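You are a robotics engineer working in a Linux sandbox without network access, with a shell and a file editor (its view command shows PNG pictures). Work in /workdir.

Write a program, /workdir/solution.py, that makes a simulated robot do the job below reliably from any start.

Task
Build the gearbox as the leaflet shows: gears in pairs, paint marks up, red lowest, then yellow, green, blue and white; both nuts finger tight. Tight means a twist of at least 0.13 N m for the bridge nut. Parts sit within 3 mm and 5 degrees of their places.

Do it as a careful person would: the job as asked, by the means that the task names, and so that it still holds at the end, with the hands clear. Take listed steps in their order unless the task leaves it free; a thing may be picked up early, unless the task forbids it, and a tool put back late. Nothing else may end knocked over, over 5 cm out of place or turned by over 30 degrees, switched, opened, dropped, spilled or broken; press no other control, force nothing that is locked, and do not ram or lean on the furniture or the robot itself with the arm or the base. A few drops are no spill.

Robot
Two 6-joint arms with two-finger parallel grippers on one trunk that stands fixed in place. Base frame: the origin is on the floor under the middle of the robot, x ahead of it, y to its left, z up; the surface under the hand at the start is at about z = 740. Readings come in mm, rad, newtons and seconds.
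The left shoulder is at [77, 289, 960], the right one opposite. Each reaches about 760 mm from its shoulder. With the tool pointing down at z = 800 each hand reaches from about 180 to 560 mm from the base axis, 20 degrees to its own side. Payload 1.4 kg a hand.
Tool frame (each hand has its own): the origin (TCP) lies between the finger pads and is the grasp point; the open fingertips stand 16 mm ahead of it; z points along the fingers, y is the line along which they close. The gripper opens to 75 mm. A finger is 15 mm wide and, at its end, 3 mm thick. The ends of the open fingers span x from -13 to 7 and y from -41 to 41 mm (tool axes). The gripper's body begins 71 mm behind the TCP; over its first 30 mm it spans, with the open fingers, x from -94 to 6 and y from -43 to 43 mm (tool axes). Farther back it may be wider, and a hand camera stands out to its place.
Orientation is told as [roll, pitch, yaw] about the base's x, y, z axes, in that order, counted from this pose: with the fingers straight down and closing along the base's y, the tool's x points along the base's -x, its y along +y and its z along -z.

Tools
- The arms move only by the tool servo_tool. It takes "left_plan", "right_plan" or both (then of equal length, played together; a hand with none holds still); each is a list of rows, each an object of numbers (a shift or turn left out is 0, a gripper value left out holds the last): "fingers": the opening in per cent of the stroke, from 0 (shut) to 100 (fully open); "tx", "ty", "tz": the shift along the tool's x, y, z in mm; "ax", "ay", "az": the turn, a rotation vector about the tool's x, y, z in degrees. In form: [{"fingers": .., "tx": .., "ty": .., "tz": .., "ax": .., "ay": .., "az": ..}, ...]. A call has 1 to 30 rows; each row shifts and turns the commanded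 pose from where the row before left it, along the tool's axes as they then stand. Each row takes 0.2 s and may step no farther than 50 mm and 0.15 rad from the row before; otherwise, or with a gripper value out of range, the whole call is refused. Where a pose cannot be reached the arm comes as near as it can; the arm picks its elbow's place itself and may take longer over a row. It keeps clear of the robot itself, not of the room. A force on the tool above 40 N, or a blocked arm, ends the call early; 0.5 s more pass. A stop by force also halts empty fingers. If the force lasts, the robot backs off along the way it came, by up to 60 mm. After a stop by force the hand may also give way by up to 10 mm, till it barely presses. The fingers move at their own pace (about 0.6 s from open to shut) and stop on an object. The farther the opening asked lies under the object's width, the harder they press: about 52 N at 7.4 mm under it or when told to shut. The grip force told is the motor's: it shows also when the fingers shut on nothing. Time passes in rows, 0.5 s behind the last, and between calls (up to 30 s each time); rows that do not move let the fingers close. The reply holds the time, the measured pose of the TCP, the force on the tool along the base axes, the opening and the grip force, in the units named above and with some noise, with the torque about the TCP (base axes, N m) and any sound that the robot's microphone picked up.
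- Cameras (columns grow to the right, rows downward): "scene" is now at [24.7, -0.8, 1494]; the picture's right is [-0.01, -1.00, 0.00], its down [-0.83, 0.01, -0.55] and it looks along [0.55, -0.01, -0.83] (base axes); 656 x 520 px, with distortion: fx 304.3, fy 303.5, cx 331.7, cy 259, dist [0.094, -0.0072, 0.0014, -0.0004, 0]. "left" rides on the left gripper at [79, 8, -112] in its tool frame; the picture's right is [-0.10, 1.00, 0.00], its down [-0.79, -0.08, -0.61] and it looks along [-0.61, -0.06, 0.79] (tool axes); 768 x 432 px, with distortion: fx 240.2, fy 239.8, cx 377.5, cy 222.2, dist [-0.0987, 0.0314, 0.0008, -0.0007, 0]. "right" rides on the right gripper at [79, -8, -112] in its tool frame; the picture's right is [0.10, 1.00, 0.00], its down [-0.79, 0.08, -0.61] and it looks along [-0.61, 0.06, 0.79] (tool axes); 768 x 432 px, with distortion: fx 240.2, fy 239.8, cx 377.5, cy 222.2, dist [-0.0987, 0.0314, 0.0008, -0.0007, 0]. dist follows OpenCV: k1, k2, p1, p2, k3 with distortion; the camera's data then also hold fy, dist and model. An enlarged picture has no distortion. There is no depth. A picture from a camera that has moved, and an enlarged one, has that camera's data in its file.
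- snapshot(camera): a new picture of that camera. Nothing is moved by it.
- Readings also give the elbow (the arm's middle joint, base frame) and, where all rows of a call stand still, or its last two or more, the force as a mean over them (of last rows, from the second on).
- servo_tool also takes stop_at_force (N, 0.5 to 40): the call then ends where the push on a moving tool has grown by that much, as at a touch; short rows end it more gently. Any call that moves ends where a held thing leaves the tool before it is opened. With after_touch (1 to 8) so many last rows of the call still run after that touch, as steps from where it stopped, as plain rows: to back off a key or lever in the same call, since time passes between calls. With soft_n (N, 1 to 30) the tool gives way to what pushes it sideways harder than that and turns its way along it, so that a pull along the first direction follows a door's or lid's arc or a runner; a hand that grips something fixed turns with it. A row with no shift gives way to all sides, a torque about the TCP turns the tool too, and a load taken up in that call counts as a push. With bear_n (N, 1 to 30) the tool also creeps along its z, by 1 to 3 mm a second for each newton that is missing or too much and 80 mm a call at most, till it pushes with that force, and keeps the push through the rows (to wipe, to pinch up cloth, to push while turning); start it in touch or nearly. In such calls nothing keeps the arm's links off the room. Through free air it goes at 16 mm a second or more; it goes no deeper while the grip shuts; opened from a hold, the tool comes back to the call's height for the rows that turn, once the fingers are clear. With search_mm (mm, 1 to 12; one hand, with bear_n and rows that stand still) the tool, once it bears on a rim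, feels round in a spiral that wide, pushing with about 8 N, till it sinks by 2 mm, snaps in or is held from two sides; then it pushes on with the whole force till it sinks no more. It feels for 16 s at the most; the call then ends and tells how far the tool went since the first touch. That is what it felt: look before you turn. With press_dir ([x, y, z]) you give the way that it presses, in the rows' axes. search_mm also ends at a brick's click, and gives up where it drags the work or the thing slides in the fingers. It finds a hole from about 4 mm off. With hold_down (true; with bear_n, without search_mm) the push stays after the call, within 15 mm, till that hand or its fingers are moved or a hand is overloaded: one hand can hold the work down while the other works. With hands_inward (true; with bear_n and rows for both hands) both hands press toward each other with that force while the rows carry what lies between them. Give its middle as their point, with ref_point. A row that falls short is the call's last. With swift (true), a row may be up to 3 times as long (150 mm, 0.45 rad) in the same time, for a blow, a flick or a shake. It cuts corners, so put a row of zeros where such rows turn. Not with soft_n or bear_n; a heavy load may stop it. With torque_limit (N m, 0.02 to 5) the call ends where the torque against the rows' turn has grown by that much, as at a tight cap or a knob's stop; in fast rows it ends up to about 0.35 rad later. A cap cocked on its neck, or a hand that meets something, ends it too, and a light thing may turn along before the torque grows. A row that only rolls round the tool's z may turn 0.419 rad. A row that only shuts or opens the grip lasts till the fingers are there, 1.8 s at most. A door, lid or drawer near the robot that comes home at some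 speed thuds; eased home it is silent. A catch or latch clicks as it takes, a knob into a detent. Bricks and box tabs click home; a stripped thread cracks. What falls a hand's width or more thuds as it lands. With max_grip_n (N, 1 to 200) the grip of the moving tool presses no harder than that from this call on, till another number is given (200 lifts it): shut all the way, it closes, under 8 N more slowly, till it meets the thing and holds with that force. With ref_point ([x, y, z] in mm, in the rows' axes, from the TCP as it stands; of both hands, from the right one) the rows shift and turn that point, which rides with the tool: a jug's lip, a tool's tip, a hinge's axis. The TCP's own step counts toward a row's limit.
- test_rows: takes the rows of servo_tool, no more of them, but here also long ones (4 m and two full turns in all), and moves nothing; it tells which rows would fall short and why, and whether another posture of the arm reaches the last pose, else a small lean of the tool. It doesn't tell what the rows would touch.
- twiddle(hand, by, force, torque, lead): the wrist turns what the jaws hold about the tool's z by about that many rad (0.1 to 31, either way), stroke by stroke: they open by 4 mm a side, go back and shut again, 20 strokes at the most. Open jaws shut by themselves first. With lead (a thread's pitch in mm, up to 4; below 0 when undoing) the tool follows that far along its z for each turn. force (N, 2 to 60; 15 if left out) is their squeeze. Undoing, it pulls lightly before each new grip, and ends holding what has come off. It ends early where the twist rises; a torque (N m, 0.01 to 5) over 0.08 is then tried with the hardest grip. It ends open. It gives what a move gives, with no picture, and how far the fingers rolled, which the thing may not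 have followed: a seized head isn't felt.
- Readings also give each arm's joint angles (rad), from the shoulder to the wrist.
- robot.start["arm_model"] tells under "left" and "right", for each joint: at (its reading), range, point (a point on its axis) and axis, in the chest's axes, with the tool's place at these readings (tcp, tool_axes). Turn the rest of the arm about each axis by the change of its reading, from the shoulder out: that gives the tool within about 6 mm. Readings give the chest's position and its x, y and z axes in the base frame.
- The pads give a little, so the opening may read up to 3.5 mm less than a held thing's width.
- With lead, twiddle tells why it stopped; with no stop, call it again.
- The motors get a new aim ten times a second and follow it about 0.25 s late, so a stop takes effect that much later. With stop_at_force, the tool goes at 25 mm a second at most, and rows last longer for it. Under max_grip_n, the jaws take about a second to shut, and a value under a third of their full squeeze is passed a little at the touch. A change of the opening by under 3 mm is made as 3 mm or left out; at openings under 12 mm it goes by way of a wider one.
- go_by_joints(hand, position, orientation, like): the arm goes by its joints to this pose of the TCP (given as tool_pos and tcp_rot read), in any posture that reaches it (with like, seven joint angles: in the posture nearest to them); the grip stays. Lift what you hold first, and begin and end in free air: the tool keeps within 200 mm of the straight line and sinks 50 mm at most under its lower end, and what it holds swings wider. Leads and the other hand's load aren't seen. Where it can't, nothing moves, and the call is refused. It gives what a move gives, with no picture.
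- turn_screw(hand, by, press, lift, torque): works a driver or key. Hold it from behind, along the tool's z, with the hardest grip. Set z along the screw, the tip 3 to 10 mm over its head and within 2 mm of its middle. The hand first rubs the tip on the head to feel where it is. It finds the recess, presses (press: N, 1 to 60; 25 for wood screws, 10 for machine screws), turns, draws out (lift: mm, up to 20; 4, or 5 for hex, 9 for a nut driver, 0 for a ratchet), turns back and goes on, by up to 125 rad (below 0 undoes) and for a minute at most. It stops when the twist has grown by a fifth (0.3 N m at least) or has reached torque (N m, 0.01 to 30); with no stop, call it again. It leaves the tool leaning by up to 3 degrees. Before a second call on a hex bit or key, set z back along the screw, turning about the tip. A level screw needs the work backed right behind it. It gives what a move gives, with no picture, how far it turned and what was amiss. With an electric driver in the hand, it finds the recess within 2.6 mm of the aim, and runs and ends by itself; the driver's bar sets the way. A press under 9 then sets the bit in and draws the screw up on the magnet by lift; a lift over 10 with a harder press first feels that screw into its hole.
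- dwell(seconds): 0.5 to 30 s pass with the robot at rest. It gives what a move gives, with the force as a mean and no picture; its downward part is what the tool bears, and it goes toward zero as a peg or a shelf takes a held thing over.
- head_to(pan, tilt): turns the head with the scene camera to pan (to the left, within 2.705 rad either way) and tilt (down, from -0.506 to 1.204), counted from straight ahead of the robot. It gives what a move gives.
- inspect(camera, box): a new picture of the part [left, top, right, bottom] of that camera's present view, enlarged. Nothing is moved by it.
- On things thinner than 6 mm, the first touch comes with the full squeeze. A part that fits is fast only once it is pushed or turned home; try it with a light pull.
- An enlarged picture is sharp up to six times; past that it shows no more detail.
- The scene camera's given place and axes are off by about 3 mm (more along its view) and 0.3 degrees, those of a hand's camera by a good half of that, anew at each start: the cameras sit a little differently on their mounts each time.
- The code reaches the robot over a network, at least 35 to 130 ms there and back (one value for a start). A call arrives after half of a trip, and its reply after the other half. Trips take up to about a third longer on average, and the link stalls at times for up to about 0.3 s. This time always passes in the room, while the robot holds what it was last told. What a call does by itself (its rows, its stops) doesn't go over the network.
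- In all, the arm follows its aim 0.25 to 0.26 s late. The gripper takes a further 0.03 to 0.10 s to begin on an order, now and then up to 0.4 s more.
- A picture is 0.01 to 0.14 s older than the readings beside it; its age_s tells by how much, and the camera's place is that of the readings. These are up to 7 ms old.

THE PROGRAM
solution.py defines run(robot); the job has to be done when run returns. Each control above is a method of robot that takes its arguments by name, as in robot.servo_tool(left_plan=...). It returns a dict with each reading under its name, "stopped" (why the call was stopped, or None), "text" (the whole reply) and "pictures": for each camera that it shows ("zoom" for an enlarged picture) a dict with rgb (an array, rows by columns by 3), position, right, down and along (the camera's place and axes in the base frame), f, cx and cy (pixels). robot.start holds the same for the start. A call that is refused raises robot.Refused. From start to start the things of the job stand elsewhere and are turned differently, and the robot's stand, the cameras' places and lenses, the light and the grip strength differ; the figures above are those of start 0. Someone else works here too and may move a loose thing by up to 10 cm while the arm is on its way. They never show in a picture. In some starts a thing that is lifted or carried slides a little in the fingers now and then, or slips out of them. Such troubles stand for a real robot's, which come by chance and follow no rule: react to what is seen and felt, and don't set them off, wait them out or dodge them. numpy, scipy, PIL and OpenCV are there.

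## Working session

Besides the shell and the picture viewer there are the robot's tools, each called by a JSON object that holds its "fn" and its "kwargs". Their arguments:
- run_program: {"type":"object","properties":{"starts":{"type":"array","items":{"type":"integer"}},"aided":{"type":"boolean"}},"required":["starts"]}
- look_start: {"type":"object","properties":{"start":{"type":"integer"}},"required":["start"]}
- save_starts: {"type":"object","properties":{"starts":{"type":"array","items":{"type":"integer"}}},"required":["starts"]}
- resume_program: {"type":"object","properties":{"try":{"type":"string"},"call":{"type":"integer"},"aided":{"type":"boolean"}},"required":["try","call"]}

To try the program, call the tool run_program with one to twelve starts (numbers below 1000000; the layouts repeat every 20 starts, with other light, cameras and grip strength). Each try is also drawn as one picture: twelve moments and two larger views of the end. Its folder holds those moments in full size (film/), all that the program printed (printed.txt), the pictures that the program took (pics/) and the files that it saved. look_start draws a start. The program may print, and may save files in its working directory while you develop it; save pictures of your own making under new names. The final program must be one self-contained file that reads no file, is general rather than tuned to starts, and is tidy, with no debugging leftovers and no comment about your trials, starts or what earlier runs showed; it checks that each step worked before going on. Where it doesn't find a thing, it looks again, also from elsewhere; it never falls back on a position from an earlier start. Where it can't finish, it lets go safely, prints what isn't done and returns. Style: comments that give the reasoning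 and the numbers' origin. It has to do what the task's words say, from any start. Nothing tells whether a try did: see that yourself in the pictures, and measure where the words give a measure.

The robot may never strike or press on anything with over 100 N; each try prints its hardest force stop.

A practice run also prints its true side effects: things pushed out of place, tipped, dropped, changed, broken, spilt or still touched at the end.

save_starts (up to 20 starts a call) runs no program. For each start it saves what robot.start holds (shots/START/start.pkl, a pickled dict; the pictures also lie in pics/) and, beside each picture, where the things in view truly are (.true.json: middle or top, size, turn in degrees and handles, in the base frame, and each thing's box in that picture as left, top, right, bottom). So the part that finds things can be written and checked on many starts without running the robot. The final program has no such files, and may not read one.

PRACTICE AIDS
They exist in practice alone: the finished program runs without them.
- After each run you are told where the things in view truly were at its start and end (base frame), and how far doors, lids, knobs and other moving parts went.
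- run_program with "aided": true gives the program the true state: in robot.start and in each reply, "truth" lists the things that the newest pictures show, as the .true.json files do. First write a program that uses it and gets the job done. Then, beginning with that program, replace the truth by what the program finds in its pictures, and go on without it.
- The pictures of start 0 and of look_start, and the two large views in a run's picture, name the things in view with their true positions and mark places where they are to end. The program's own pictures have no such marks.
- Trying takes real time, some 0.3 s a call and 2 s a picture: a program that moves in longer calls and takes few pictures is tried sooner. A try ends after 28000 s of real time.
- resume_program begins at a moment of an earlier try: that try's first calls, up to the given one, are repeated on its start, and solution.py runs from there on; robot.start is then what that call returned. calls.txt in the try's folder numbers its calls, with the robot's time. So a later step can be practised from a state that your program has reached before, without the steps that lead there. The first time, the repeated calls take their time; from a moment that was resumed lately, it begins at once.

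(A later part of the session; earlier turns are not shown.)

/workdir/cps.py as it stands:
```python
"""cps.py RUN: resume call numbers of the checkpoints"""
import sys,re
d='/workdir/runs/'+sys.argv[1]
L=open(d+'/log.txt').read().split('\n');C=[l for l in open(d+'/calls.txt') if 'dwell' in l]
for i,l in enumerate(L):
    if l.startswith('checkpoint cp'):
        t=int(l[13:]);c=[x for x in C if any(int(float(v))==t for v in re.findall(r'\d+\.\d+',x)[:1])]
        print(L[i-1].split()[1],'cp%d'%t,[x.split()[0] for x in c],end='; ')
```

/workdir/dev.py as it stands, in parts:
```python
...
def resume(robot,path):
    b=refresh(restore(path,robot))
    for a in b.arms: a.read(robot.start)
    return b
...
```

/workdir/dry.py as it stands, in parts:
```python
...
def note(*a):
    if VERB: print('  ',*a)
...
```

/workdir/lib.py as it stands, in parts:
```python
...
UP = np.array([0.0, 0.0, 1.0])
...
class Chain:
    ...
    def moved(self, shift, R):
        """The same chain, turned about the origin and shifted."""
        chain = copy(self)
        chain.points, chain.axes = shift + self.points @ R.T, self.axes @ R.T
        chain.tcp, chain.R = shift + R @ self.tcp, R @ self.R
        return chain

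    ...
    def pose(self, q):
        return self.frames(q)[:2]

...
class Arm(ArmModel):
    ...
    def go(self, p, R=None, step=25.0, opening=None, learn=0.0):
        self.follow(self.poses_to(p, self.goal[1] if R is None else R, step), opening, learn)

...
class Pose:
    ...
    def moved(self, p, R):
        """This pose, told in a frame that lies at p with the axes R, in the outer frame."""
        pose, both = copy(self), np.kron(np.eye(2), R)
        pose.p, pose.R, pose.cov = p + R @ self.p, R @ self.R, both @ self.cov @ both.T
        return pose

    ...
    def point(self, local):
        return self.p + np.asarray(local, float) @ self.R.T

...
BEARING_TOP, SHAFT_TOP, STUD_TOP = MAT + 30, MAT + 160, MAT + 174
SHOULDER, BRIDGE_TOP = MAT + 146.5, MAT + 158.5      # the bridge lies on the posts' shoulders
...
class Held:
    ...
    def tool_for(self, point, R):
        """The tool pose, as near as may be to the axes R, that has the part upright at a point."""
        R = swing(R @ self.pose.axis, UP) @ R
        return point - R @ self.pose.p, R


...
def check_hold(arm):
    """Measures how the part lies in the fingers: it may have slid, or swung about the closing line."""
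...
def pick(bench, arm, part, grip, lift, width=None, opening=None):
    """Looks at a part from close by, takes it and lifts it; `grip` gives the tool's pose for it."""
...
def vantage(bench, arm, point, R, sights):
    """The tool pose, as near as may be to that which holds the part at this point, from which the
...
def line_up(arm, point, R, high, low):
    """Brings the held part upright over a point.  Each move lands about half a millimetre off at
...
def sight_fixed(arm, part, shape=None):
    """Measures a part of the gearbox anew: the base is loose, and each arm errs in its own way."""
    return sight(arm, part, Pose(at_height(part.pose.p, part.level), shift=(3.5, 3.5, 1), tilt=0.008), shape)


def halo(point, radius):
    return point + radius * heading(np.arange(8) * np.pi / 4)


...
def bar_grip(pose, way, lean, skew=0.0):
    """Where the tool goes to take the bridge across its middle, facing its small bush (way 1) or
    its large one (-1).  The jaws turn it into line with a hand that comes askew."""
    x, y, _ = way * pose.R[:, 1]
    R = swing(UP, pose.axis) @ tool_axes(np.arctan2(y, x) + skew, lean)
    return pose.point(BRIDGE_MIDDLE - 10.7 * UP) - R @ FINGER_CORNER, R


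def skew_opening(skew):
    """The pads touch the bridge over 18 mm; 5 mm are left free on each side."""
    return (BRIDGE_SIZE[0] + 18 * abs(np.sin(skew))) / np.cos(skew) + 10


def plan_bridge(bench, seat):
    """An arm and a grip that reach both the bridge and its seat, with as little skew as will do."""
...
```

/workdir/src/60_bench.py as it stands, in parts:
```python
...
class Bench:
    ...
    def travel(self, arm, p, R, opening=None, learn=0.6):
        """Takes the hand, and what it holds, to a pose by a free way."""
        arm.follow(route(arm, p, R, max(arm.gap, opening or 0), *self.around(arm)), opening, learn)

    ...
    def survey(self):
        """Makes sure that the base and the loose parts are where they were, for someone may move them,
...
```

```bash
cd /workdir; sed -i "s#CPFILE#'/workdir/runs/054_start77/cp1014.pkl'#" e34.py; python3 build.py e34.py; cat src/45_parts.py; cat build.py lg.sh
```

```text
# ------------------------------------------------------------------------------------------------
# The kit's parts.  Their sizes were measured in the hand cameras' pictures.
# ------------------------------------------------------------------------------------------------
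MAT = 752.0                  # the mat's top; the frame is levelled so that it lies there
THIN, THICK = 8.5, 11.0      # the shafts' radii
SHAFT_LENGTH = 155.0
BEARING_TOP, SHAFT_TOP, STUD_TOP = MAT + 30, MAT + 160, MAT + 174
SHOULDER, BRIDGE_TOP = MAT + 146.5, MAT + 158.5      # the bridge lies on the posts' shoulders
# The base and the bridge have their origin on the thick shaft's axis and y toward the thin one's.
SHAFT_AT, STUD_AT = {THIN: 62.0, THICK: 0.0}, {THIN: 125.0, THICK: -75.0}
BRIDGE_MIDDLE, BRIDGE_SIZE = vec(0, 25, 0), vec(44, 232, 12)
NUT_FLATS, NUT_HEIGHT, PITCH = 17.0, 13.0, 1.5


def prism(corners, height):
    """The top and upright edges of a prism over these corners, given counter-clockwise."""
    corners = np.array(corners, float)
    following = np.roll(corners, -1, 0)
    sides = unit(np.cross(following - corners, UP))
    return ([(a, b, UP, side) for a, b, side in zip(corners, following, sides)]
            + [(a, a - height * UP, m, n) for a, m, n in zip(corners, sides, np.roll(sides, 1, 0))])


def gear_shape(bore, pitch_radius):
    return Shape([(bore + 1.5, 0, 1), (bore + 6.0, 0, -1)],
                 [(bore + 0.5, bore + 6.5, -7, 0), (bore + 0.5, pitch_radius + 2, -19, -7)], silhouettes=False)


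def toothed_shape(bore, teeth):
    """A gear as seen from any side.  The teeth are trapezoids, 2 pi mm apart on the pitch circle."""
    corners = np.array([(teeth + out) * heading((2 * np.pi * k + along) / teeth) for k in range(teeth)
                        for out, along in ((-2.45, -1.9), (1.55, -0.85), (1.55, 0.85), (-2.45, 1.9))])
    lines = [(a + z * UP, b + z * UP, way * UP, way * UP)
             for a, b in zip(corners, np.roll(corners, -1, 0)) for z, way in ((-7.5, 1), (-19, -1))]
    lines += [(tip - 7.5 * UP, tip - 19 * UP, unit(tip), unit(tip)) for tip in corners[1::4]]
    return Shape([*gear_shape(bore, teeth).rims, (bore + 1.0, -19, 0)],
                 [(bore + 0.5, bore + 6.5, -7, 0), (bore + 0.5, teeth - 2.5, -19, -7.5)], lines,
                 silhouettes=False, period=2 * np.pi / teeth)


def ring_shape(bore, radius, height):
    return Shape([(bore + 1.0, 0, 1), (radius - 0.4, 0, -1), (radius, 0.4 - height, 0)],
                 [(bore + 0.6, radius, -height, 0)])


def shaft_top_shape(radius, length):
    return Shape([(radius - 2, 0, -1), (radius, -2, 0)], [(-1, radius, -length, -2)])


def shaft_foot_shape(radius, length):
    return Shape([(radius, 2, 0)], [(-1, radius, 2, length)])


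def shaft_shape(radius):
    """A shaft as seen from any side; it is told in pieces so that its flanks count the most."""
    cuts = np.linspace(2 - SHAFT_LENGTH, -2, 6)
    return Shape([(radius - 2, 0, 0), (radius, -2, 0), (radius, cuts[0], 0), (radius - 2, -SHAFT_LENGTH, 0)],
                 [(-1, radius, low, high) for low, high in zip(cuts, cuts[1:])])


def bearing_shape(bore):
    return Shape([(bore + 4.05, 0, 1), (bore + 8.95, 0, -1)])


STUD_SHAPE = Shape([(4, 0, -1), (5, -1.8, 0), (8.7, -27, 0)], [(-1, 5, -27, -1.5), (-1, 9, -50, -27.5)])
STUD_TIP = Shape(STUD_SHAPE.rims[:2], [(-1, 5, -15, -1.5)])      # what stands out of the bridge
NUT_SHAPE = Shape([(5.25, 0, 1), (11, -12.7, 0), (5.25, -13, 0)], [(5, 8.4, -11, 0), (5, 11, -13, -11)],
                  prism(NUT_FLATS / np.sqrt(3) * heading(np.arange(6) * np.pi / 3), 10.5),
                  silhouettes=False, period=np.pi / 3)
BRIDGE_SHAPE = Shape([(radius, 1, 0, y) for bore, y in SHAFT_AT.items() for radius in (bore + 0.7, bore + 5.6)]
                     + [(6.3, 0, 0, y) for y in STUD_AT.values()],
                     lines=prism(BRIDGE_MIDDLE + BRIDGE_SIZE / 2 * [[1, 1, 0], [-1, 1, 0], [-1, -1, 0], [1, -1, 0]], 12),
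                     period=2 * np.pi)
# Either end of the bridge, from the middle of its stud hole, with y toward the other end.
BRIDGE_END = Shape([(6.3, 0, 0)], lines=prism([(-22, 60, 0), (-22, -16, 0), (22, -16, 0), (22, 60, 0)], 12)[:3])

# Top faces as the cameras show them: a colour, and the range of its brightest channel.
TINTS = {"red": ((200, 70, 68), 60, 255), "yellow": ((205, 180, 55), 70, 255),
         "green": ((55, 150, 85), 50, 255), "blue": ((65, 108, 200), 60, 255),
         "white": ((210, 210, 210), 125, 255), "black": ((40, 40, 44), 0, 95),
         "brass": ((170, 135, 55), 40, 255), "steel": ((150, 150, 155), 40, 255)}


class Part:
    """A part of the kit.  `height` is that of its top face when it stands on the mat; the fingers
    take it by `width`, down to `depth` under that face; its tint shows on a circle of radius
    `mark`; `blocks` are cylinders (y, radius, low z, high z) that hold it; `leads` are the points
    of its underside that have to find their way when it is put in place.  `shape` has the edges
    that show from above, `whole` those that show from any side."""

    def __init__(self, kind, name, shape, height, width, depth, tint, mark, blocks,
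                 bore=0.0, mass=0.0, teeth=0, whole=None):
        self.kind, self.name, self.shape, self.whole = kind, name, shape, whole or shape
        self.height, self.width, self.depth = height, width, depth
        self.tint, self.mark = tint, mark * heading(np.arange(12) * np.pi / 6)
        self.blocks, self.bore, self.mass, self.teeth = np.array(blocks, float), bore, mass, teeth
        self.leads, self.middle = -height * UP[None], vec(0, self.blocks[:, 0].mean(), 0)
        self.centre = self.middle - height / 2 * UP
        self.span = max(height / 2, np.ptp(self.blocks[:, 0]) / 2 + self.blocks[0, 1])     # from that centre
        self.pose, self.placed = None, False
        self.first_seen = self.last_seen = None

    def belongs(self, onto, station, level, seated=None):
        """Tells its place in the gearbox: on which other part, at which y of the base, with its top
        at which height, and the edges that it shows there."""
        self.onto, self.station, self.level, self.seated = onto, station, level, seated or self.shape
        return self

    def stands(self):
        """Whether it stands upright on the mat, as far as a picture can tell."""
        return self.pose.axis[2] > np.cos(0.09) and abs(self.pose.p[2] - MAT - self.height) < 4

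    def overturned(self):
        return self.pose is not None and self.pose.axis[2] < np.cos(1.0)

    def outline(self):
        return self.seated if self.placed else self.whole if self.overturned() else self.shape

    def forget(self):
        """Has it looked for anew."""
        if self.pose:
            self.last_seen, self.pose, self.placed = self.pose.point(self.centre), None, False


def steel(radius, bore, height):
    """The mass (kg) of a steel ring."""
    return 7.85e-6 * np.pi * (radius ** 2 - bore ** 2) * height


def ring(name, bore, radius, height, tint):
    return Part("ring", name, ring_shape(bore, radius, height), height, 2 * radius, height - 1, tint, bore + 3,
                [(0, radius, -height, 0)], bore, steel(radius, bore, height))


def gear(name, bore, teeth, tint):
    """The gears are of module 2, so the number of teeth is also the pitch radius.  They are taken
    by the hub, which stands 7 mm high."""
    return Part("gear", name, gear_shape(bore, teeth), 19, 2 * bore + 13, 7, tint, bore + 3.7,
                [(0, teeth + 2, -19, -7), (0, bore + 6.5, -7, 0)], bore, steel(teeth - 1, bore, 12), teeth,
                toothed_shape(bore, teeth))


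def side_of_kit(bore, size, finish):
    """The bearing, shaft, rings, stud and nut of one side of the gearbox, from the bottom up."""
    bearing = Part("bearing", f"{size} bearing", bearing_shape(bore), BEARING_TOP - MAT, 0, 0, "black", bore + 6.5,
                   [(0, bore + 18.5, -30, 0)], bore).belongs(None, SHAFT_AT[bore], BEARING_TOP)
    shaft = Part("shaft", f"{size} shaft", shaft_top_shape(bore, 120), SHAFT_LENGTH, 2 * bore, 30, "steel", 3,
                 [(0, bore, -SHAFT_LENGTH, 0)], bore, steel(bore, 0, SHAFT_LENGTH), whole=shaft_shape(bore))
    shaft.belongs(bearing, SHAFT_AT[bore], SHAFT_TOP, shaft_top_shape(bore, 12))
    rings = [ring(f"{size} collar", bore, bore + 8, 8, "brass"),
             *(gear(f"{tint} {finish} gear", bore, teeth if bore == THIN else 62 - teeth, tint)
               for tint, teeth in (("red", 18), ("yellow", 22), ("green", 26), ("blue", 30), ("white", 34))),
             ring(f"{size} sleeve", bore, bore + 5.5, 12, "black")]
    for part, level in zip(rings, BEARING_TOP + np.cumsum([part.height for part in rings])):
        hiding = [*part.shape.tubes, (-1, bore + 1, 0, SHAFT_TOP - level)]
        part.belongs(shaft, SHAFT_AT[bore], level, Shape(part.shape.rims, hiding, silhouettes=False))
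    stud = Part("stud", f"stud by the {size} shaft", STUD_SHAPE, STUD_TOP - MAT, 0, 0, "steel", 2,
                [(0, 5, -50, 0), (0, 9, -STUD_TOP + MAT, SHOULDER - STUD_TOP)]).belongs(None, STUD_AT[bore], STUD_TOP)
    nut = Part("nut", f"nut by the {size} shaft", NUT_SHAPE, NUT_HEIGHT, NUT_FLATS, 9, "brass", 7, [(0, 11, -13, 0)],
               mass=0.02).belongs(stud, STUD_AT[bore], BRIDGE_TOP + NUT_HEIGHT)
    bearing.placed = stud.placed = True      # they are of a piece with the base
    return bearing, shaft, rings, stud, nut


class Kit:
    """All the parts; `order` is that in which the leaflet has them put in place."""

    def __init__(self):
        self.bearings, self.shafts, rings, self.studs, self.nuts = zip(side_of_kit(THIN, "thin", "bright"),
                                                                       side_of_kit(THICK, "thick", "dark"))
        self.rings = [part for pair in zip(*rings) for part in pair]
        self.gears = [part for part in self.rings if part.kind == "gear"]
        self.bridge = Part("bridge", "bridge", BRIDGE_SHAPE, 12, 44, 11, "brass", THICK + 3.2,
                           [(y, 24, -12, 0) for y in np.linspace(-72, 122, 11)], mass=0.27).belongs(None, 0, BRIDGE_TOP)
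        self.bridge.leads = np.array([(0, y, -12) for y in STUD_AT.values()])
        self.order = [*self.shafts, *self.rings, self.bridge, *self.nuts]
        self.parts = [*self.bearings, *self.studs, *self.order]
import sys,glob
def lib(upto=99):
    return ''.join(open(f).read() for f in sorted(glob.glob('/workdir/src/*.py')) if int(f.split('/')[-1][:2])<=upto)
if __name__=='__main__':
    open('/workdir/lib.py','w').write(lib())
    if len(sys.argv)>1: open('/workdir/solution.py','w').write(lib()+'\n'+open('/workdir/dev.py').read()+'\n'+open(sys.argv[1]).read())
grep -vE "^(  obs|checkpoint|settle|still|there|   lower|vantage|   at )" runs/$1*/log.txt | cut -c1-${2:-150} | sed -E 's/^TROUBLE (dropped).*/TROUBLE \1/'
```

{"fn": "resume_program", "kwargs": {"try": "054_start77", "call": 663}}

```text
start 77: the program ran to its end; ended at 1331 s after 199 calls; force stops 0; side effects: gearbox bridge is still touched; picture: runs/055_start77/film.png
truly, at the start (base frame, mm): thin gear shaft middle [590.0, 225.0, 829.0], turned -90.0 degrees; small thrust collar middle [360.0, 65.0, 756.0], turned -90.0 degrees; red marked bright gear middle [495.0, 240.0, 761.0], turned -90.0 degrees; yellow marked bright gear middle [375.0, 150.0, 761.0], turned -90.0 degrees; green marked bright gear middle [585.0, 150.0, 761.0], turned -90.0 degrees; blue marked bright gear middle [485.0, 160.0, 761.0], turned -90.0 degrees; white marked bright gear middle [390.0, 250.0, 761.0], turned -90.0 degrees; small shaft sleeve middle [355.0, 0.0, 758.0], turned -90.0 degrees; thick gear shaft middle [590.0, -295.0, 829.0], turned -90.0 degrees; large thrust collar middle [360.0, -125.0, 756.0], turned -90.0 degrees; red marked dark gear middle [375.0, -225.0,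 761.0], turned -90.0 degrees; yellow marked dark gear middle [510.0, -355.0, 761.0], turned -90.0 degrees; green marked dark gear middle [490.0, -235.0, 761.0], turned -90.0 degrees; blue marked dark gear middle [395.0, -345.0, 761.0], turned -90.0 degrees; white marked dark gear middle [587.0, -210.0, 761.0], turned -90.0 degrees; large shaft sleeve middle [355.0, -60.0, 758.0], turned -90.0 degrees
truly, at the end (base frame, mm): thin gear shaft middle [475.0, 7.0, 835.0], turned -117.0 degrees; small thrust collar middle [475.0, 8.0, 786.0], turned -116.0 degrees; red marked bright gear middle [475.0, 8.0, 799.0], turned -103.0 degrees; yellow marked bright gear middle [475.0, 8.0, 818.0], turned -129.0 degrees; green marked bright gear middle [475.0, 7.0, 837.0], turned -137.0 degrees; blue marked bright gear middle [475.0, 7.0, 856.0], turned -135.0 degrees; white marked bright gear middle [476.0, 7.0, 875.0], turned -130.0 degrees; small shaft sleeve middle [476.0, 6.0, 891.0], turned -80.0 degrees; thick gear shaft middle [475.0, -54.0, 834.0], turned -60.0 degrees; large thrust collar middle [475.0, -54.0, 786.0], turned -61.0 degrees; red marked dark gear middle [476.0, -54.0, 799.0], turned -44.0 degrees; yellow marked dark gear middle [475.0, -54.0, 818.0], turned -23.0 degrees; green marked dark gear middle [476.0, -54.0, 837.0], turned -39.0 degrees; blue marked dark gear middle [475.0, -54.0, 856.0], turned -22.0 degrees; white marked dark gear middle [476.0, -54.0, 875.0], turned -40.0 degrees; large shaft sleeve middle [476.0, -54.0, 891.0], turned -41.0 degrees
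```

```bash
cd /workdir; grep -E "TRY|held|line_up" runs/055_start77/log.txt | cut -c1-200
```

```text
held bridge [-3.02 -1.37  4.76] [-1.1  -0.27 -0.42] gap 43.7
held bridge [ 0.11 -0.04  0.17] [ 0.01 -0.05  0.1 ] gap 43.7
line_up 0.6 at 37
TRY [ 0. -0.] | [-0.6  0.1 36.8 -0.3  0.1 36.1] [-0.2  0.6 30.2  0.2  0.6 29.5] [-0.   0.8 25.4  0.4  0.8 24.7] [-0.8  0.4 20.4 -0.3  0.4 19.9] IN
line_up 0.4 at 37
TRY [-0. -0.] | [ 0.2  0.1 35.1  0.4  0.1 35.3] [ 0.5  0.5 28.6  0.8  0.5 28.3] [-0.3  0.2 22.9  0.1  0.2 22.8] [ 0.9  0.6 18.6  0.6  0.6 17.9] IN
line_up 0.4 at 38
TRY [0. 0.] | [ 0.1  0.2 39.5  0.3  0.2 39.6] [ 0.3  0.1 28.2  0.4  0.1 28.3] [-1.1 -0.2 19.9 -0.9 -0.2 20. ] [-1.2 -0.5 14.2 -1.1 -0.5 14.4] IN
line_up 0.6 at 38
TRY [0. 0.] | [ 0.6 -0.2 35.1  0.1 -0.2 35.7] [-0.3  0.2 27.4 -0.3  0.2 27.6] [-0.3  0.1 21.9  0.2  0.1 21.9] [-1.2 -0.1 16.5 -0.9 -0.1 16.6] IN
held bridge [-0.04  0.05 -0.05] [-0.02  0.1   0.2 ] gap 43.7
line_up 0.5 at 37
TRY [0.14 1.39] | [-0.3  1.5 36.1 -0.4  1.5 36. ] [-1.   1.5 29.7 -0.   1.5 29.5] [ 0.3  2.1 28.8  0.9  2.1 28.1] [ 0.4  2.5 26.5  0.6  2.5 25.3] --
line_up 0.7 at 36
TRY [ 1.01 -1.59] | [ 0.4 -1.3 36.3  1.  -1.3 36.4] [ 0.7 -1.8 27.7  0.7 -1.8 27.9] [ 1.3 -0.8 26.5  1.1 -0.8 25.5] [ 0.3 -0.6 20.9  0.7 -0.5 19.7] IN
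line_up 0.7 at 37
TRY [ 1.14 -1.49] | [ 1.8 -1.7 38.1  1.4 -1.7 38.6] [ 1.4 -0.3 31.5  1.9 -0.3 30.3] [ 0.4 -0.4 24.   0.8 -0.4 22.7] [ 0.6 -0.3 21.4  1.  -0.3 20.1] IN
line_up 0.3 at 37
TRY [ 0.73 -1.04] | [ 0.5 -1.  36.4  0.8 -1.  35.8] [ 0.  -0.8 30.6  0.3 -0.8 30.4] [ 0.6 -0.5 26.6  0.8 -0.5 26.1] [ 0.4 -0.5 21.7  0.6 -0.5 21. ] IN
held bridge [-0.13  0.08 -0.16] [-0.14  0.22  0.34] gap 43.7
line_up 0.3 at 37
TRY [1.16 0.13] | [ 1.3 -0.  37.8  1.4 -0.  38.4] [ 0.5 -0.1 26.7  0.4 -0.1 27.1] [ 0.3  0.1 20.4  0.3  0.1 20.3] [ 0.8  0.5 17.6  0.8  0.5 17.1] IN
line_up 0.6 at 38
TRY [-0.64 -0.25] | [-0.7 -0.7 39.1 -1.  -0.7 39.6] [ 0.  -0.1 29.5 -0.3 -0.1 28.9] [-0.1 -0.2 26.4  0.4 -0.2 25.8] [-1.  -0.6 21.5 -0.7 -0.6 21.3] IN
line_up 0.6 at 36
TRY [-1.51 -1.2 ] | [-2.  -1.1 34.8 -2.1 -1.1 34.6] [-1.1 -0.6 26.3 -1.2 -0.6 25.6] [-1.  -0.6 24.8 -1.1 -0.6 24. ] [-1.1 -0.7 20.3 -1.2 -0.7 19.4] IN
line_up 0.4 at 38
TRY [0.55 0.47] | [ 0.9  0.4 43.5  0.9  0.4 42.5] [ 0.4  0.4 30.6  0.2  0.4 29.6] [ 0.9  0.7 27.   1.2  0.7 25.9] [-0.5  0.6 19.6 -0.3  0.6 19.2] IN
held bridge [-0.02 -0.03  0.09] [-0.22  0.06  0.35] gap 43.7
line_up 0.3 at 35
TRY [ 0.37 -0.37] | [ 0.2 -0.2 34.3  0.1 -0.2 34.2] [ 0.4 -0.2 29.8  0.4 -0.2 29.6] [-0.3 -0.3 24.3 -0.2 -0.3 24. ] [ 0.4 -0.1 21.4  0.4 -0.1 20.9] IN
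line_up 1.0 at 32
TRY [1.59 1.54] | [ 2.4  1.9 32.   2.6  1.9 31.7] [ 0.7  1.1 28.8  0.8  1.1 29.1] [ 0.3  0.4 18.5 -0.3  0.4 19.2] [ 0.8  0.7 15.7  0.3  0.7 16. ] IN
line_up 1.2 at 32
TRY [0.59 0.48] | [-0.4 -0.2 31.5  0.1 -0.2 31.9] [ 0.6 -0.2 29.2  0.7 -0.2 29.7] [ 0.4  0.4 23.9 -0.1  0.4 23.9] [ 0.5  0.7 22.9  0.8  0.7 22.7] IN
line_up 0.7 at 38
TRY [ 0.6  -0.36] | [ 1.2 -0.  39.5  1.1 -0.  39.2] [ 0.9 -0.2 31.5  0.8 -0.2 31.3] [ 0.6 -0.3 27.1  0.5 -0.3 26.8] [ 0.4 -0.3 21.7  0.4 -0.3 21.2] IN
held bridge [ 0.04  0.   -0.06] [0.05 0.08 0.08] gap 43.7
line_up 0.3 at 37
TRY [-1.17  0.71] | [-1.2  1.  35.8 -1.3  1.  36.2] [-0.6  0.7 33.4 -0.7  0.7 33.4] [-1.   0.5 27.6 -1.1  0.5 27.5] [-1.6  0.6 22.7 -1.5  0.6 22.3] IN
line_up 0.5 at 36
TRY [ 0.08 -0.61] | [-0.4 -0.4 37.3 -0.3 -0.4 37.2] [ 0.2 -0.4 29.8  0.4 -0.4 29.3] [ 0.8 -0.2 25.5  0.7 -0.2 24.8] [-0.5 -0.4 17.7  0.6 -0.4 17.6] IN
line_up 0.6 at 36
TRY [-0.05  1.25] | [-0.6  1.1 34.9 -0.3  1.1 34.7] [ 0.4  1.5 34.3  0.8  1.5 33.9] [ 0.7  2.  26.4  0.3  2.  25.7] [-0.6  1.9 21.  -0.8  1.9 20. ] IN
line_up 0.7 at 37
TRY [ 1.39 -0.46] | [ 1.1 -0.2 38.9  0.8 -0.2 38.3] [ 0.5 -0.7 30.2  1.1 -0.7 30.2] [ 1.1 -0.4 26.6  1.6 -0.4 26.4] [ 1.5 -0.7 19.7  1.  -0.7 19.7] IN
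held bridge [ 0.03  0.04 -0.01] [ 0.13  0.02 -0.03] gap 43.7
line_up 0.7 at 37
TRY [ 0.23 -0.57] | [ 0.2 -1.2 35.9 -0.1 -1.2 36.3] [ 0.1 -0.6 27.9  0.  -0.6 27.7] [ 2.7  0.7 27.5  2.4  0.7 26.3] [ 3.3  1.4 27.4  3.   1.4 25.6] --
line_up 0.7 at 37
TRY [ 0.3  -0.52] | [ 0.7 -0.4 37.2  0.9 -0.4 36.9] [ 1.1 -0.4 30.6  1.1 -0.4 30.3] [ 0.8 -0.6 25.   0.7 -0.6 24.6] [ 0.8 -0.2 21.5  0.7 -0.1 20.9] IN
line_up 0.7 at 35
TRY [-0.35  1.25] | [-0.9  1.7 36.1 -0.1  1.7 35.9] [-0.6  1.2 26.4 -1.1  1.2 26.5] [-1.   1.1 20.8 -1.2  1.1 20.9] [-1.1  1.  17.1 -1.2  1.  17.2] IN
line_up 0.4 at 37
TRY [-0.87  0.39] | [-1.   0.4 35.6 -1.2  0.4 35.5] [-0.5  0.5 28.3 -0.2  0.5 28. ] [-0.3  0.6 27.3  0.1  0.6 26.9] [-0.9  0.2 21.9 -0.7  0.2 21.7] IN
held bridge [ 0.07  0.06 -0.44] [ 0.23  0.37 -0.05] gap 43.7
```

```bash
cd /workdir; for d in runs/054* runs/040*; do echo "## $d"; awk '/^== 16 /{p=1} /^== 17 /{p=0} p' $d/log.txt | grep -E "line_up|lower|feel|height|studs apart" | cut -c1-130 ; done | head -150
```

```text
## runs/054_start60
studs apart 200.23281180305548
line_up 0.6 at 34
   lower err [ 0.05 -0.27  0.73] rot [-0.13 -0.03 -0.  ] F [ 0.4 -0.2 -0.8] gap 43.7
height [18.82 19.32]
   lower err [0.63 0.2  1.67] rot [ 0.03  0.07 -0.07] F [3.5 1.  2. ] gap 43.7
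height [-1.26 -1.32]
## runs/054_start72
studs apart 201.8933096997623
line_up 0.6 at 37
   lower err [1.82 1.9  8.67] rot [ 0.55 -0.57 -0.01] F [3.6 0.7 4.3] gap 43.2
   feel err [3.5  4.06 9.  ] rot [ 1.03 -1.18  0.38] F [6.3 0.4 0.9] gap 43.2
height [27.44 27.16]
studs apart 203.61261672208914
line_up 0.3 at 33
   lower err [-0.51  0.03  1.44] rot [0.08 0.03 0.09] F [ 0.9  0.3 -1.7] gap 43.2
height [19.87 19.75]
   lower err [-0.61 -0.63  4.55] rot [-0.11  0.13 -0.13] F [ 0.4  0.2 -0.5] gap 43.2
height [1.13 1.46]
## runs/054_start73
## runs/054_start75
studs apart 201.41869546616118
line_up 0.3 at 32
   lower err [2.6  1.14 8.22] rot [ 0.33 -0.66 -0.16] F [ 4.7 -0.5  3.3] gap 43.7
   feel err [2.7  1.28 8.71] rot [ 0.43 -0.84 -0.09] F [5.  0.9 0.4] gap 43.7
height [27.52 27.03]
studs apart 202.46562878897444
line_up 0.7 at 38
   lower err [-0.44  0.34  1.1 ] rot [ 0.08 -0.06  0.1 ] F [ 1.2  0.2 -0.6] gap 43.3
height [19.72 19.3 ]
   lower err [-0.28 -0.33  2.6 ] rot [ 0.1  -0.06 -0.06] F [ 0.4  0.8 -1. ] gap 43.3
height [-0.43 -0.56]
## runs/054_start76
studs apart 200.9420912168788
line_up 0.4 at 38
   lower err [-0.07 -0.08  1.12] rot [ 0.07 -0.13 -0.12] F [-0.7  0.  -1.9] gap 43.7
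height [19.67 19.29]
   lower err [ 0.13 -0.15  1.81] rot [ 0.16 -0.23 -0.14] F [ 0.2 -0.5 -0.3] gap 43.7
height [-0.94 -1.39]
## runs/054_start77
studs apart 200.0539359038422
line_up 0.6 at 36
   lower err [1.26 1.31 7.46] rot [ 0.38 -0.46  0.17] F [3.4 0.  3.3] gap 43.7
   feel err [0.61 1.65 8.19] rot [ 0.6  -0.52  0.21] F [ 1.9 -0.7 -0.9] gap 43.7
height [26.51 27.21]
studs apart 201.7462772512789
line_up 0.1 at 37
   lower err [1.7  1.46 7.98] rot [ 0.52 -0.68 -0.09] F [4.1 0.8 4.4] gap 43.7
   feel err [2.37 2.74 8.59] rot [ 1.02 -1.42  0.25] F [4.8 1.7 0.8] gap 43.7
height [27.8  26.81]
studs apart 202.11861523748502
line_up 0.6 at 36
   lower err [-1.14 -0.58  0.68] rot [-0.1   0.28 -0.04] F [ 1.  -0.6 -0.9] gap 43.7
height [18.78 18.91]
   lower err [-0.31  0.03  2.47] rot [0.02 0.25 0.13] F [ 2.  -0.4  0.5] gap 43.7
height [-0.46 -0.57]
## runs/054_start79
studs apart 202.22230213667507
line_up 0.6 at 38
   lower err [-0.42 -1.09  0.83] rot [-0.18  0.2  -0.04] F [-0.1  1.  -2.2] gap 43.4
height [18.83 19.58]
   lower err [ 0.03 -0.91  1.86] rot [-0.41 -0.21 -0.14] F [-7.6  2.4 -3.1] gap 43.4
height [-1.49 -0.26]
## runs/040_start41
studs apart 199.1867158369882
line_up 0.2 at 38
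   lower err [-0.38  0.25  7.26] rot [ 0.24 -0.45  0.01] F [5.7 1.  0.6] gap 43.3
height [26.32 25.52]
studs apart 198.06691455976713
line_up 0.6 at 35
   lower err [1.21 0.26 2.4 ] rot [ 0.15 -0.33 -0.05] F [ 4.8  1.7 -1.3] gap 43.3
height [20.9  20.65]
   lower err [0.98 0.38 1.31] rot [ 0.08 -0.18  0.02] F [ 1.6 -0.7 -1.2] gap 43.3
height [-1.69 -1.9 ]
## runs/040_start42
studs apart 199.97536601535913
line_up 0.7 at 37
   lower err [0.55 0.03 3.65] rot [-0.11 -0.05  0.05] F [ 6.4 -1.4 -1.4] gap 43.5
height [21.85 22.34]
   lower err [ 0.09 -0.08  3.55] rot [-0.16 -0.11 -0.04] F [ 1.4  0.  -1.2] gap 43.5
height [0.42 0.57]
## runs/040_start47
   lower err [ 1.27 -0.39  5.15] rot [ 0.18 -0.77 -0.21] F [-0.1 -0.1 -0.3] gap 43.7
   lower err [0.59 0.2  4.28] rot [ 0.08 -0.58 -0.04] F [-1.9 -0.9 -1.3] gap 43.7
studs apart 201.12207201911042
line_up 0.8 at 32
   lower err [0.02 0.45 0.98] rot [ 0.03  0.07 -0.11] F [-1.  -0.4 -2.6] gap 43.7
height [19.51 19.42]
   lower err [-0.17 -0.84  2.64] rot [-0.15  0.32 -0.03] F [ 0.8  0.5 -1.6] gap 43.7
height [-0.8  -0.14]
## runs/040_start48
studs apart 200.47312194330172
line_up 0.5 at 37
   lower err [-0.67 -0.86 -6.31] rot [-0.53  0.47 -0.21] F [-4.7 -1.9 -4. ] gap 43.2
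height [11.08 13.04]
   lower err [ 0.5  -0.    1.72] rot [-0.18  0.05 -0.08] F [3.3 0.7 0.6] gap 43.2
height [-1.57 -1.13]
## runs/040_start49
studs apart 201.22453103439898
line_up 0.2 at 37
   lower err [1.38 0.95 8.13] rot [ 0.25 -0.56  0.29] F [4.2 0.9 4.6] gap 43.7
height [26.56 26.56]
studs apart 202.11420847634855
line_up 0.4 at 34
   lower err [0.24 1.26 7.8 ] rot [ 0.59 -0.44  0.15] F [4.2 0.2 4. ] gap 43.7
height [26.39 26.3 ]
studs apart 201.82353672166826
line_up 0.6 at 38
   lower err [-0.26 -0.44  0.94] rot [-0.15  0.27 -0.07] F [ 0.5 -0.2  0. ] gap 43.7
height [19.   19.41]
   lower err [-0.33 -0.12  2.43] rot [-0.17  0.44  0.04] F [ 1.  -0.6 -0.6] gap 43.7
height [-0.96 -0.36]
## runs/040_start51
studs apart 200.74986252284896
line_up 0.5 at 38
   lower err [-0.29 -0.24  0.18] rot [ 0.01  0.13 -0.01] F [ 1.1  0.2 -0.8] gap 43.7
height [18.54 18.45]
   lower err [ 0.13 -0.05  2.4 ] rot [-0.01  0.07  0.07] F [-0.1 -1.2 -0.2] gap 43.7
height [-0.53 -0.49]
```

```bash
cd /workdir; cat > e35.py <<'E'
def run(robot):
    b=resume(robot,CPFILE);bench=b;bridge=b.kit.bridge;b.survey()
    seat, rise = bench.seat(bridge), STUD_TOP - SHOULDER
    arm, way, lean, skew = plan_bridge(bench, seat)
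    pick(bench, arm, bridge, lambda pose: bar_grip(pose, way, lean, skew), 35, opening=skew_opening(skew))
    axes = lambda: seat.R @ arm.held.pose.R.T
    tips = np.vstack([halo(stud.pose.p, 10) for stud in bench.kit.studs])
    bench.travel(arm, *vantage(bench, arm, seat.p + (rise + 18) * UP, axes(), tips))
    for stud in bench.kit.studs: sight_fixed(arm, stud)
    seat = bench.seat(bridge);check_hold(arm)
    def ends(): return (arm.held.pose.moved(arm.p, arm.R).point(bridge.leads)-seat.point(bridge.leads))
    arm.go(*arm.held.tool_for(seat.p + (rise + 16) * UP, axes()), step=15, learn=0.6)
    to=lambda h,s: arm.go(*arm.held.tool_for(seat.p+(rise+h)*UP, axes()),step=s)
    for k in range(60):
        v='ABCD'[k%4]
        line_up(arm, seat.p, axes(), rise + 11, rise + 4);e0=ends()
        if v=='A': to(-9,3)
        if v=='B': to(-9,1.2)
        if v=='C': to(1.5,3);to(-4,2);to(-9,2)
        if v=='D': to(-9,6)
        e3=ends()
        note('TRY',v,'|',*(np.round(e.ravel(),1) for e in (e0,e3)),'IN' if e3[:,2].max()<rise-4 else '--')
        arm.go(*arm.held.tool_for(seat.p + (rise + 16) * UP, axes()), step=5)
        if k%8==7: check_hold(arm)
E
python3 cps.py 054_start72 | tail -4; python3 cps.py 054_start75 | tail -4; sed "s#CPFILE#'/workdir/runs/054_start77/cp1014.pkl'#" e35.py > e35a.py; python3 build.py e35a.py; grep -n "def seat" -A22 src/60_bench.py
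```

```text
0 cp1 ['1']; 1 cp255 ['168']; 2 cp307 ['203']; 3 cp356 ['233']; 4 cp403 ['262']; 5 cp451 ['292']; 6 cp505 ['325']; 7 cp553 ['354']; 8 cp603 ['384']; 9 cp649 ['413']; 10 cp698 ['444']; 11 cp748 ['473']; 12 cp797 ['504']; 13 cp847 ['537']; 14 cp894 ['568']; 15 cp942 ['598']; 16 cp992 ['629']; 17 cp1081 ['690']; 18 cp1523 ['852']; 0 cp1 ['1']; 1 cp242 ['162']; 2 cp299 ['204']; 3 cp347 ['234']; 4 cp394 ['263']; 5 cp439 ['292']; 6 cp490 ['322']; 7 cp541 ['352']; 8 cp586 ['381']; 9 cp634 ['412']; 10 cp680 ['441']; 11 cp731 ['472']; 12 cp781 ['503']; 13 cp832 ['539']; 14 cp878 ['570']; 14 cp900 ['585']; 15 cp987 ['633']; 16 cp1034 ['662']; 17 cp1121 ['721']; 18 cp1532 ['882']; 45:    def seat(self, part):
46-        """The pose that a part is to have in the gearbox."""
47-        base = self.base()
48-        below, level = (part.onto.pose.p, part.onto.level) if part.onto else (base.p, MAT)
49-        return Pose(below + (part.level - level) * UP, base.R)
50-
51-    def cylinders(self, *without):
52-        found = [(0, 0, 1000, MAT - 15)]         # the table, told low: the fingers may come near it
53-        found += [(*shaft.first_seen[:2], 17, MAT + 21)      # the cups that the shafts stand in
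54-                  for shaft in self.kit.shafts if shaft.first_seen is not None]
55-        if self.kit.studs[0].pose:
56-            found += cylinders_of(BASE_BLOCKS, self.base())
57-        for part in self.kit.parts:
58-            if part.pose and part not in without:
59-                found += cylinders_of(part.blocks, part.pose)
60-        return np.array(found)
61-
62-    # -- moving about
63-    def around(self, arm):
64-        """What an arm has to keep clear of, and the cargo that it has to keep clear."""
65-        if not arm.held:
66-            return self.cylinders(), EMPTY
67-        return self.cylinders(arm.held.part), placed(points_of(arm.held.part.blocks), arm.held.pose.p, arm.held.pose.R)
```

{"fn": "resume_program", "kwargs": {"try": "054_start77", "call": 663}}

```text
start 77: the program ran to its end; ended at 1567 s after 334 calls; force stops 0; side effects: gearbox bridge is still touched; picture: runs/056_start77/film.png
truly, at the start (base frame, mm): thin gear shaft middle [590.0, 225.0, 829.0], turned -90.0 degrees; small thrust collar middle [360.0, 65.0, 756.0], turned -90.0 degrees; red marked bright gear middle [495.0, 240.0, 761.0], turned -90.0 degrees; yellow marked bright gear middle [375.0, 150.0, 761.0], turned -90.0 degrees; green marked bright gear middle [585.0, 150.0, 761.0], turned -90.0 degrees; blue marked bright gear middle [485.0, 160.0, 761.0], turned -90.0 degrees; white marked bright gear middle [390.0, 250.0, 761.0], turned -90.0 degrees; small shaft sleeve middle [355.0, 0.0, 758.0], turned -90.0 degrees; thick gear shaft middle [590.0, -295.0, 829.0], turned -90.0 degrees; large thrust collar middle [360.0, -125.0, 756.0], turned -90.0 degrees; red marked dark gear middle [375.0, -225.0, 761.0],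 turned -90.0 degrees; yellow marked dark gear middle [510.0, -355.0, 761.0], turned -90.0 degrees; green marked dark gear middle [490.0, -235.0, 761.0], turned -90.0 degrees; blue marked dark gear middle [395.0, -345.0, 761.0], turned -90.0 degrees; white marked dark gear middle [587.0, -210.0, 761.0], turned -90.0 degrees; large shaft sleeve middle [355.0, -60.0, 758.0], turned -90.0 degrees
truly, at the end (base frame, mm): thin gear shaft middle [475.0, 7.0, 835.0], turned -117.0 degrees; small thrust collar middle [475.0, 8.0, 786.0], turned -116.0 degrees; red marked bright gear middle [475.0, 8.0, 799.0], turned -103.0 degrees; yellow marked bright gear middle [475.0, 8.0, 818.0], turned -129.0 degrees; green marked bright gear middle [475.0, 7.0, 837.0], turned -137.0 degrees; blue marked bright gear middle [475.0, 7.0, 856.0], turned -135.0 degrees; white marked bright gear middle [476.0, 7.0, 875.0], turned -130.0 degrees; small shaft sleeve middle [476.0, 6.0, 891.0], turned -80.0 degrees; thick gear shaft middle [475.0, -54.0, 834.0], turned -60.0 degrees; red marked dark gear middle [476.0, -54.0, 799.0], turned -44.0 degrees; yellow marked dark gear middle [475.0, -54.0, 818.0], turned -23.0 degrees; green marked dark gear middle [475.0, -54.0, 837.0], turned -39.0 degrees; blue marked dark gear middle [475.0, -54.0, 856.0], turned -22.0 degrees; white marked dark gear middle [476.0, -54.0, 875.0], turned -40.0 degrees; large shaft sleeve middle [475.0, -54.0, 891.0], turned -41.0 degrees; bearing bridge middle [473.0, -31.0, 943.0], turned -90.0 degrees
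```

```bash
cd /workdir; grep -E "TRY" runs/056_start77/log.txt | sort -s -k2,2 | cut -c1-200; cat /tmp/d0.txt /tmp/d1.txt
```

```text
TRY A | [-0.3 -0.3 35.3 -0.2 -0.3 35.9] [-0.1 -0.2 18.  -0.2 -0.2 18.4] IN
TRY A | [ 0.6  0.3 37.7  0.6  0.3 37.6] [ 0.   0.1 17.5 -0.   0.1 17.4] IN
TRY A | [-0.2 -0.6 31.   0.3 -0.6 31.6] [-0.1  1.  19.1  0.2  1.  18.7] IN
TRY A | [ 0.3 -0.4 41.2 -0.2 -0.4 41.5] [ 0.1 -0.4 19.3  0.  -0.4 19.6] IN
TRY A | [ 0.6 -0.4 38.6  0.5 -0.4 37.9] [-0.   1.5 19.3 -0.4  1.5 18.2] IN
TRY A | [ 0.2  0.2 40.2  0.6  0.2 39.9] [ 0.4  0.  18.2 -0.3  0.  18.3] IN
TRY A | [-0.7 -0.  32.4 -0.6 -0.  32.6] [ 0.2  0.2 21.7  0.2  0.2 21.5] IN
TRY A | [ 0.6 -0.1 38.8  0.5 -0.1 39.2] [-0.6 -0.1 18.2 -0.7 -0.1 18.2] IN
TRY A | [ 0.4 -0.5 37.3  0.5 -0.5 37. ] [-0.3  1.6 22.3  0.2  1.6 21.8] IN
TRY A | [-0.3 -0.1 39.6 -0.3 -0.1 39.7] [-0.1 -0.2 16.4 -0.  -0.2 16.5] IN
TRY A | [ 0.4  0.2 35.3  0.4  0.2 34.9] [-0.4 -0.2 19.5 -0.2 -0.2 19.3] IN
TRY A | [ 0.5 -0.4 35.4 -0.2 -0.4 36.2] [-0.4  0.5 20.7  0.1  0.5 20.2] IN
TRY A | [-0.2  0.  34.2  0.1  0.  33.9] [ 0.  -0.1 20.5  0.  -0.1 20.3] IN
TRY A | [ 0.5  0.  33.5  0.4  0.  33.3] [-0.8 -0.5 16.2 -0.5 -0.5 16.2] IN
TRY A | [-0.4  0.3 35.5 -0.2  0.3 35.2] [-0.7  0.  22.7 -0.6  0.  21.8] IN
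TRY B | [-0.2 -0.  36.6 -0.1 -0.  36.9] [ 0.1  0.1 16.7 -0.1  0.1 16.9] IN
TRY B | [-0.3 -0.2 36.5 -0.5 -0.2 36.6] [ 1.   1.3 27.3  1.6  1.3 26. ] --
TRY B | [-0.4  0.1 34.7 -0.5  0.2 34.5] [ 0.9  0.4 23.4  0.7  0.4 22.9] IN
TRY B | [-0.4 -0.2 39.3  0.2 -0.2 39.5] [ 0.7  0.1 19.2 -0.   0.1 18.9] IN
TRY B | [-0.1  0.3 35.9 -0.4  0.3 35.7] [ 0.2  0.4 19.3  0.1  0.4 18.7] IN
TRY B | [ 0.5  0.  38.3  0.6  0.  38.5] [-0.9  0.1 16.2 -0.8  0.1 16. ] IN
TRY B | [-0.3 -0.3 41.6 -0.5 -0.3 42.1] [ 0.7  0.1 21.1  0.4  0.1 20.7] IN
TRY B | [-0.3  0.1 38.2 -0.6  0.1 38.2] [-0.7  0.1 18.4 -0.3  0.1 18.3] IN
TRY B | [-0.6 -0.  33.7 -0.5 -0.  33.8] [-0.8 -0.3 17.9 -0.9 -0.3 17.8] IN
TRY B | [ 0.2 -0.4 37.7 -0.1 -0.4 37.9] [-0.5  0.  16.3 -0.1  0.  15.9] IN
TRY B | [ 0.1 -0.1 35.5  0.1 -0.1 35.1] [-0.8  0.2 17.8 -0.3  0.2 17.7] IN
TRY B | [-0.6  0.3 36.6 -0.5  0.3 36.5] [ 0.5  0.6 20.5  0.2  0.6 19.9] IN
TRY B | [ 0.6 -0.2 39.4 -0.  -0.2 39.6] [-0.2  0.2 19.6  0.5  0.2 19.3] IN
TRY B | [-0.2  0.4 35.2  0.   0.4 34.6] [-0.7 -0.1 20.6 -0.9 -0.1 20.3] IN
TRY B | [ 0.1  0.5 37.3  0.2  0.5 36.6] [-0.3  0.2 20.  -0.2  0.2 19.4] IN
TRY C | [-0.1  0.4 39.9  0.2  0.4 39.8] [-0.7  0.8 17.  -0.3  0.8 17.1] IN
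TRY C | [-0.4  0.  35.9 -0.3  0.  36. ] [ 0.2  0.1 19.8  0.   0.1 19.7] IN
TRY C | [-0.4 -0.2 37.9 -0.6 -0.2 38.1] [ 0.3  0.6 19.7  0.5  0.6 19.5] IN
TRY C | [ 0.  -0.2 38.7 -0.  -0.2 38.5] [-0.6 -0.1 18.2 -0.5 -0.1 18.2] IN
TRY C | [ 0.5 -0.2 37.   0.5 -0.2 37.6] [ 0.2  0.3 17.3  0.2  0.3 17. ] IN
TRY C | [ 0.   0.5 39.9  0.   0.5 39.6] [-0.8 -0.1 17.3 -0.5 -0.1 17.3] IN
TRY C | [ 0.6 -0.2 39.3  0.3 -0.2 38.9] [-0.2  0.1 18.  -0.2  0.1 18. ] IN
TRY C | [-0.2  0.2 35.8 -0.2  0.2 35.8] [ 0.3  0.3 19.6  0.1  0.3 19.4] IN
TRY C | [-0.3  0.1 36.8 -0.4  0.1 36.5] [-0.   0.4 20.9  0.3  0.4 20.9] IN
TRY C | [ 0.2 -0.2 35.  -0.1 -0.2 35.2] [ 0.4  0.3 20.8  0.6  0.3 20.5] IN
TRY C | [-0.5 -0.1 35.5 -0.6 -0.1 36. ] [ 0.2  0.3 20.7  0.5  0.3 20.7] IN
TRY C | [ 0.   0.2 36.   0.3  0.2 35.7] [ 0.5  0.2 21.7  0.4  0.2 21.5] IN
TRY C | [ 0.2  0.2 34.2  0.2  0.2 34.2] [-0.9 -0.4 14.7 -0.9 -0.4 14.9] IN
TRY C | [ 0.2 -0.3 33.4  0.1 -0.3 33.4] [ 1.6  1.4 24.6  1.2  1.4 23.2] --
TRY C | [ 0.4 -0.2 41.8  0.2 -0.2 42.1] [-0.6 -0.4 18.1 -0.4 -0.4 18.1] IN
TRY D | [-0.3  0.1 36.2  0.1  0.1 36.3] [-0.6 -0.2 16.9 -0.6 -0.2 17. ] IN
TRY D | [-0.7 -0.1 34.3 -0.5 -0.1 34.5] [ 0.5  0.  17.7 -0.1  0.  17.8] IN
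TRY D | [ 0.   0.  35.5 -0.2  0.  35.3] [ 0.1 -0.1 23.8  0.2 -0.1 23.7] --
TRY D | [-0.5 -0.1 37.7 -0.2 -0.1 37.9] [-0.8 -0.3 15.8 -1.4 -0.3 15.8] IN
TRY D | [ 0.   0.4 37.2  0.2  0.4 37. ] [-0.3 -0.1 16.5 -0.9 -0.1 16.3] IN
TRY D | [-0.3  0.3 36.9 -0.1  0.3 36.8] [-0.2  0.3 18.8 -0.4  0.3 18.5] IN
TRY D | [ 0.2  0.5 40.   0.4  0.5 39.7] [-0.8 -0.2 15.9 -1.4 -0.2 16. ] IN
TRY D | [ 0.2  0.4 36.   0.4  0.4 35.8] [ 0.2  0.  18.5  0.2  0.  18.3] IN
TRY D | [ 0.3 -0.1 37.2 -0.3 -0.1 37.3] [ 0.4  0.  17.2  0.3  0.  17.1] IN
TRY D | [-0.3  0.3 39.6 -0.1  0.3 39.3] [ 0.3  0.4 19.2  0.1  0.4 18.7] IN
TRY D | [-1.6 -0.5 31.5 -0.8 -0.5 32. ] [ 0.3  0.1 15.5 -0.4  0.1 15.5] IN
TRY D | [-0.  -0.6 35.4  0.1 -0.6 36.2] [-0.1  0.9 20.7  0.2  0.9 19.8] IN
TRY D | [ 0.4  0.5 39.7  0.5  0.5 39. ] [-0.9 -0.3 20.7 -0.9 -0.3 20.6] IN
TRY D | [-0.1  0.5 37.1 -0.2  0.5 36.7] [-0.1  0.1 18.8 -0.2  0.1 18.6] IN
TRY D | [-0.   0.  36.3  0.2  0.  36.1] [-0.3 -0.2 18.7 -0.9 -0.1 18.4] IN
2 040_start49 [ 0.95 -2.61 -1.24] 218s least [('10', 'white dark gear'), ('10', 'thin shaft')] slowest 32 []
3 040_start42 [ 10.2  -12.78   1.25] 123s least [('10', 'thin shaft'), ('10', 'red dark gear')] slowest 24 []
4 040_start41 [-3.26 -0.87  4.99] 85s least [('10', 'thin shaft'), ('12', 'nut by the thick shaft')] slowest 9 [('bridge', array([596.79, -30.52, 764.02]), 'no hand has room and reach for the bridge')]
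5 040_start47 [-4.01 -6.62 -0.75] 86s least [('10', 'thin shaft'), ('12', 'nut by the thick shaft')] slowest 9 []
6 054_start77 [ 5.27  8.88 -7.66] 131s least [('10', 'thin shaft'), ('11', 'white dark gear')] slowest 18 []
7 054_start72 [ 0.01  1.49 -0.82] 101s least [('8', 'green dark gear'), ('10', 'thin shaft')] slowest 16 []
8 054_start75 [-8.69 -6.68 -4.08] 158s least [('10', 'thin shaft'), ('11', 'bridge')] slowest 22 []
9 054_start60 [-4.01  1.21 -4.97] 103s least [('10', 'thin shaft'), ('12', 'nut by the thick shaft')] slowest 9 []
10 054_start76 [-5.52 -3.63 -2.35] 141s least [('10', 'green bright gear'), ('10', 'thin shaft')] slowest 22 []
11 054_start79 [0.17 6.8  3.67] 134s least [('8', 'red dark gear'), ('9', 'green bright gear')] slowest 24 []
12 054_start73 [-0.03  5.23  2.22] 136s least [('8', 'blue bright gear'), ('8', 'green dark gear')] slowest 23 []
13 040_start48 [  9.13 -15.39   2.87] 94s least [('10', 'thin shaft'), ('12', 'nut by the thick shaft')] slowest 9 []
100 054_start60 [-5.79  1.45  2.34] 143s least [('10', 'thin shaft'), ('12', 'nut by the thick shaft')] slowest 20 [('bridge', array([562.8 ,   1.61, 763.99]), 'no hand has room and reach for the bridge')]
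101 054_start76 [ -3.95 -10.17   1.81] 104s least [('8', 'blue bright gear'), ('8', 'white bright gear')] slowest 22 []
102 054_start79 [ 3.13 10.82  2.87] 113s least [('7', 'bridge'), ('8', 'green dark gear')] slowest 18 []
103 054_start73 [ 5.52 -6.4   1.94] 127s least [('8', 'blue bright gear'), ('10', 'thin collar')] slowest 24 []
104 040_start48 [ 2.81  2.8  -1.87] 101s least [('10', 'thin shaft'), ('12', 'nut by the thin shaft')] slowest 14 []
105 040_start51 [-0.32  6.25  5.96] 94s least [('8', 'green dark gear'), ('8', 'red dark gear')] slowest 11 []
106 040_start49 [4.41 1.62 1.48] 118s least [('7', 'green bright gear'), ('7', 'thick sleeve')] slowest 22 []
107 040_start42 [ 1.9  -9.44 -0.13] 123s least [('8', 'white bright gear'), ('10', 'thin shaft')] slowest 19 []
108 040_start41 [14.62  0.26  6.04] 134s least [('4', 'thick collar'), ('8', 'yellow bright gear')] slowest 19 []
109 040_start47 [4.17 5.59 0.  ] 150s least [('10', 'thin shaft'), ('12', 'nut by the thick shaft')] slowest 39 []
110 054_start77 [1.26 0.68 3.72] 127s least [('2', 'green bright gear'), ('4', 'yellow bright gear')] slowest 14 []
111 054_start72 [-1.54 -4.19  0.38] 118s least [('10', 'thin shaft'), ('12', 'nut by the thick shaft')] slowest 21 []
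```

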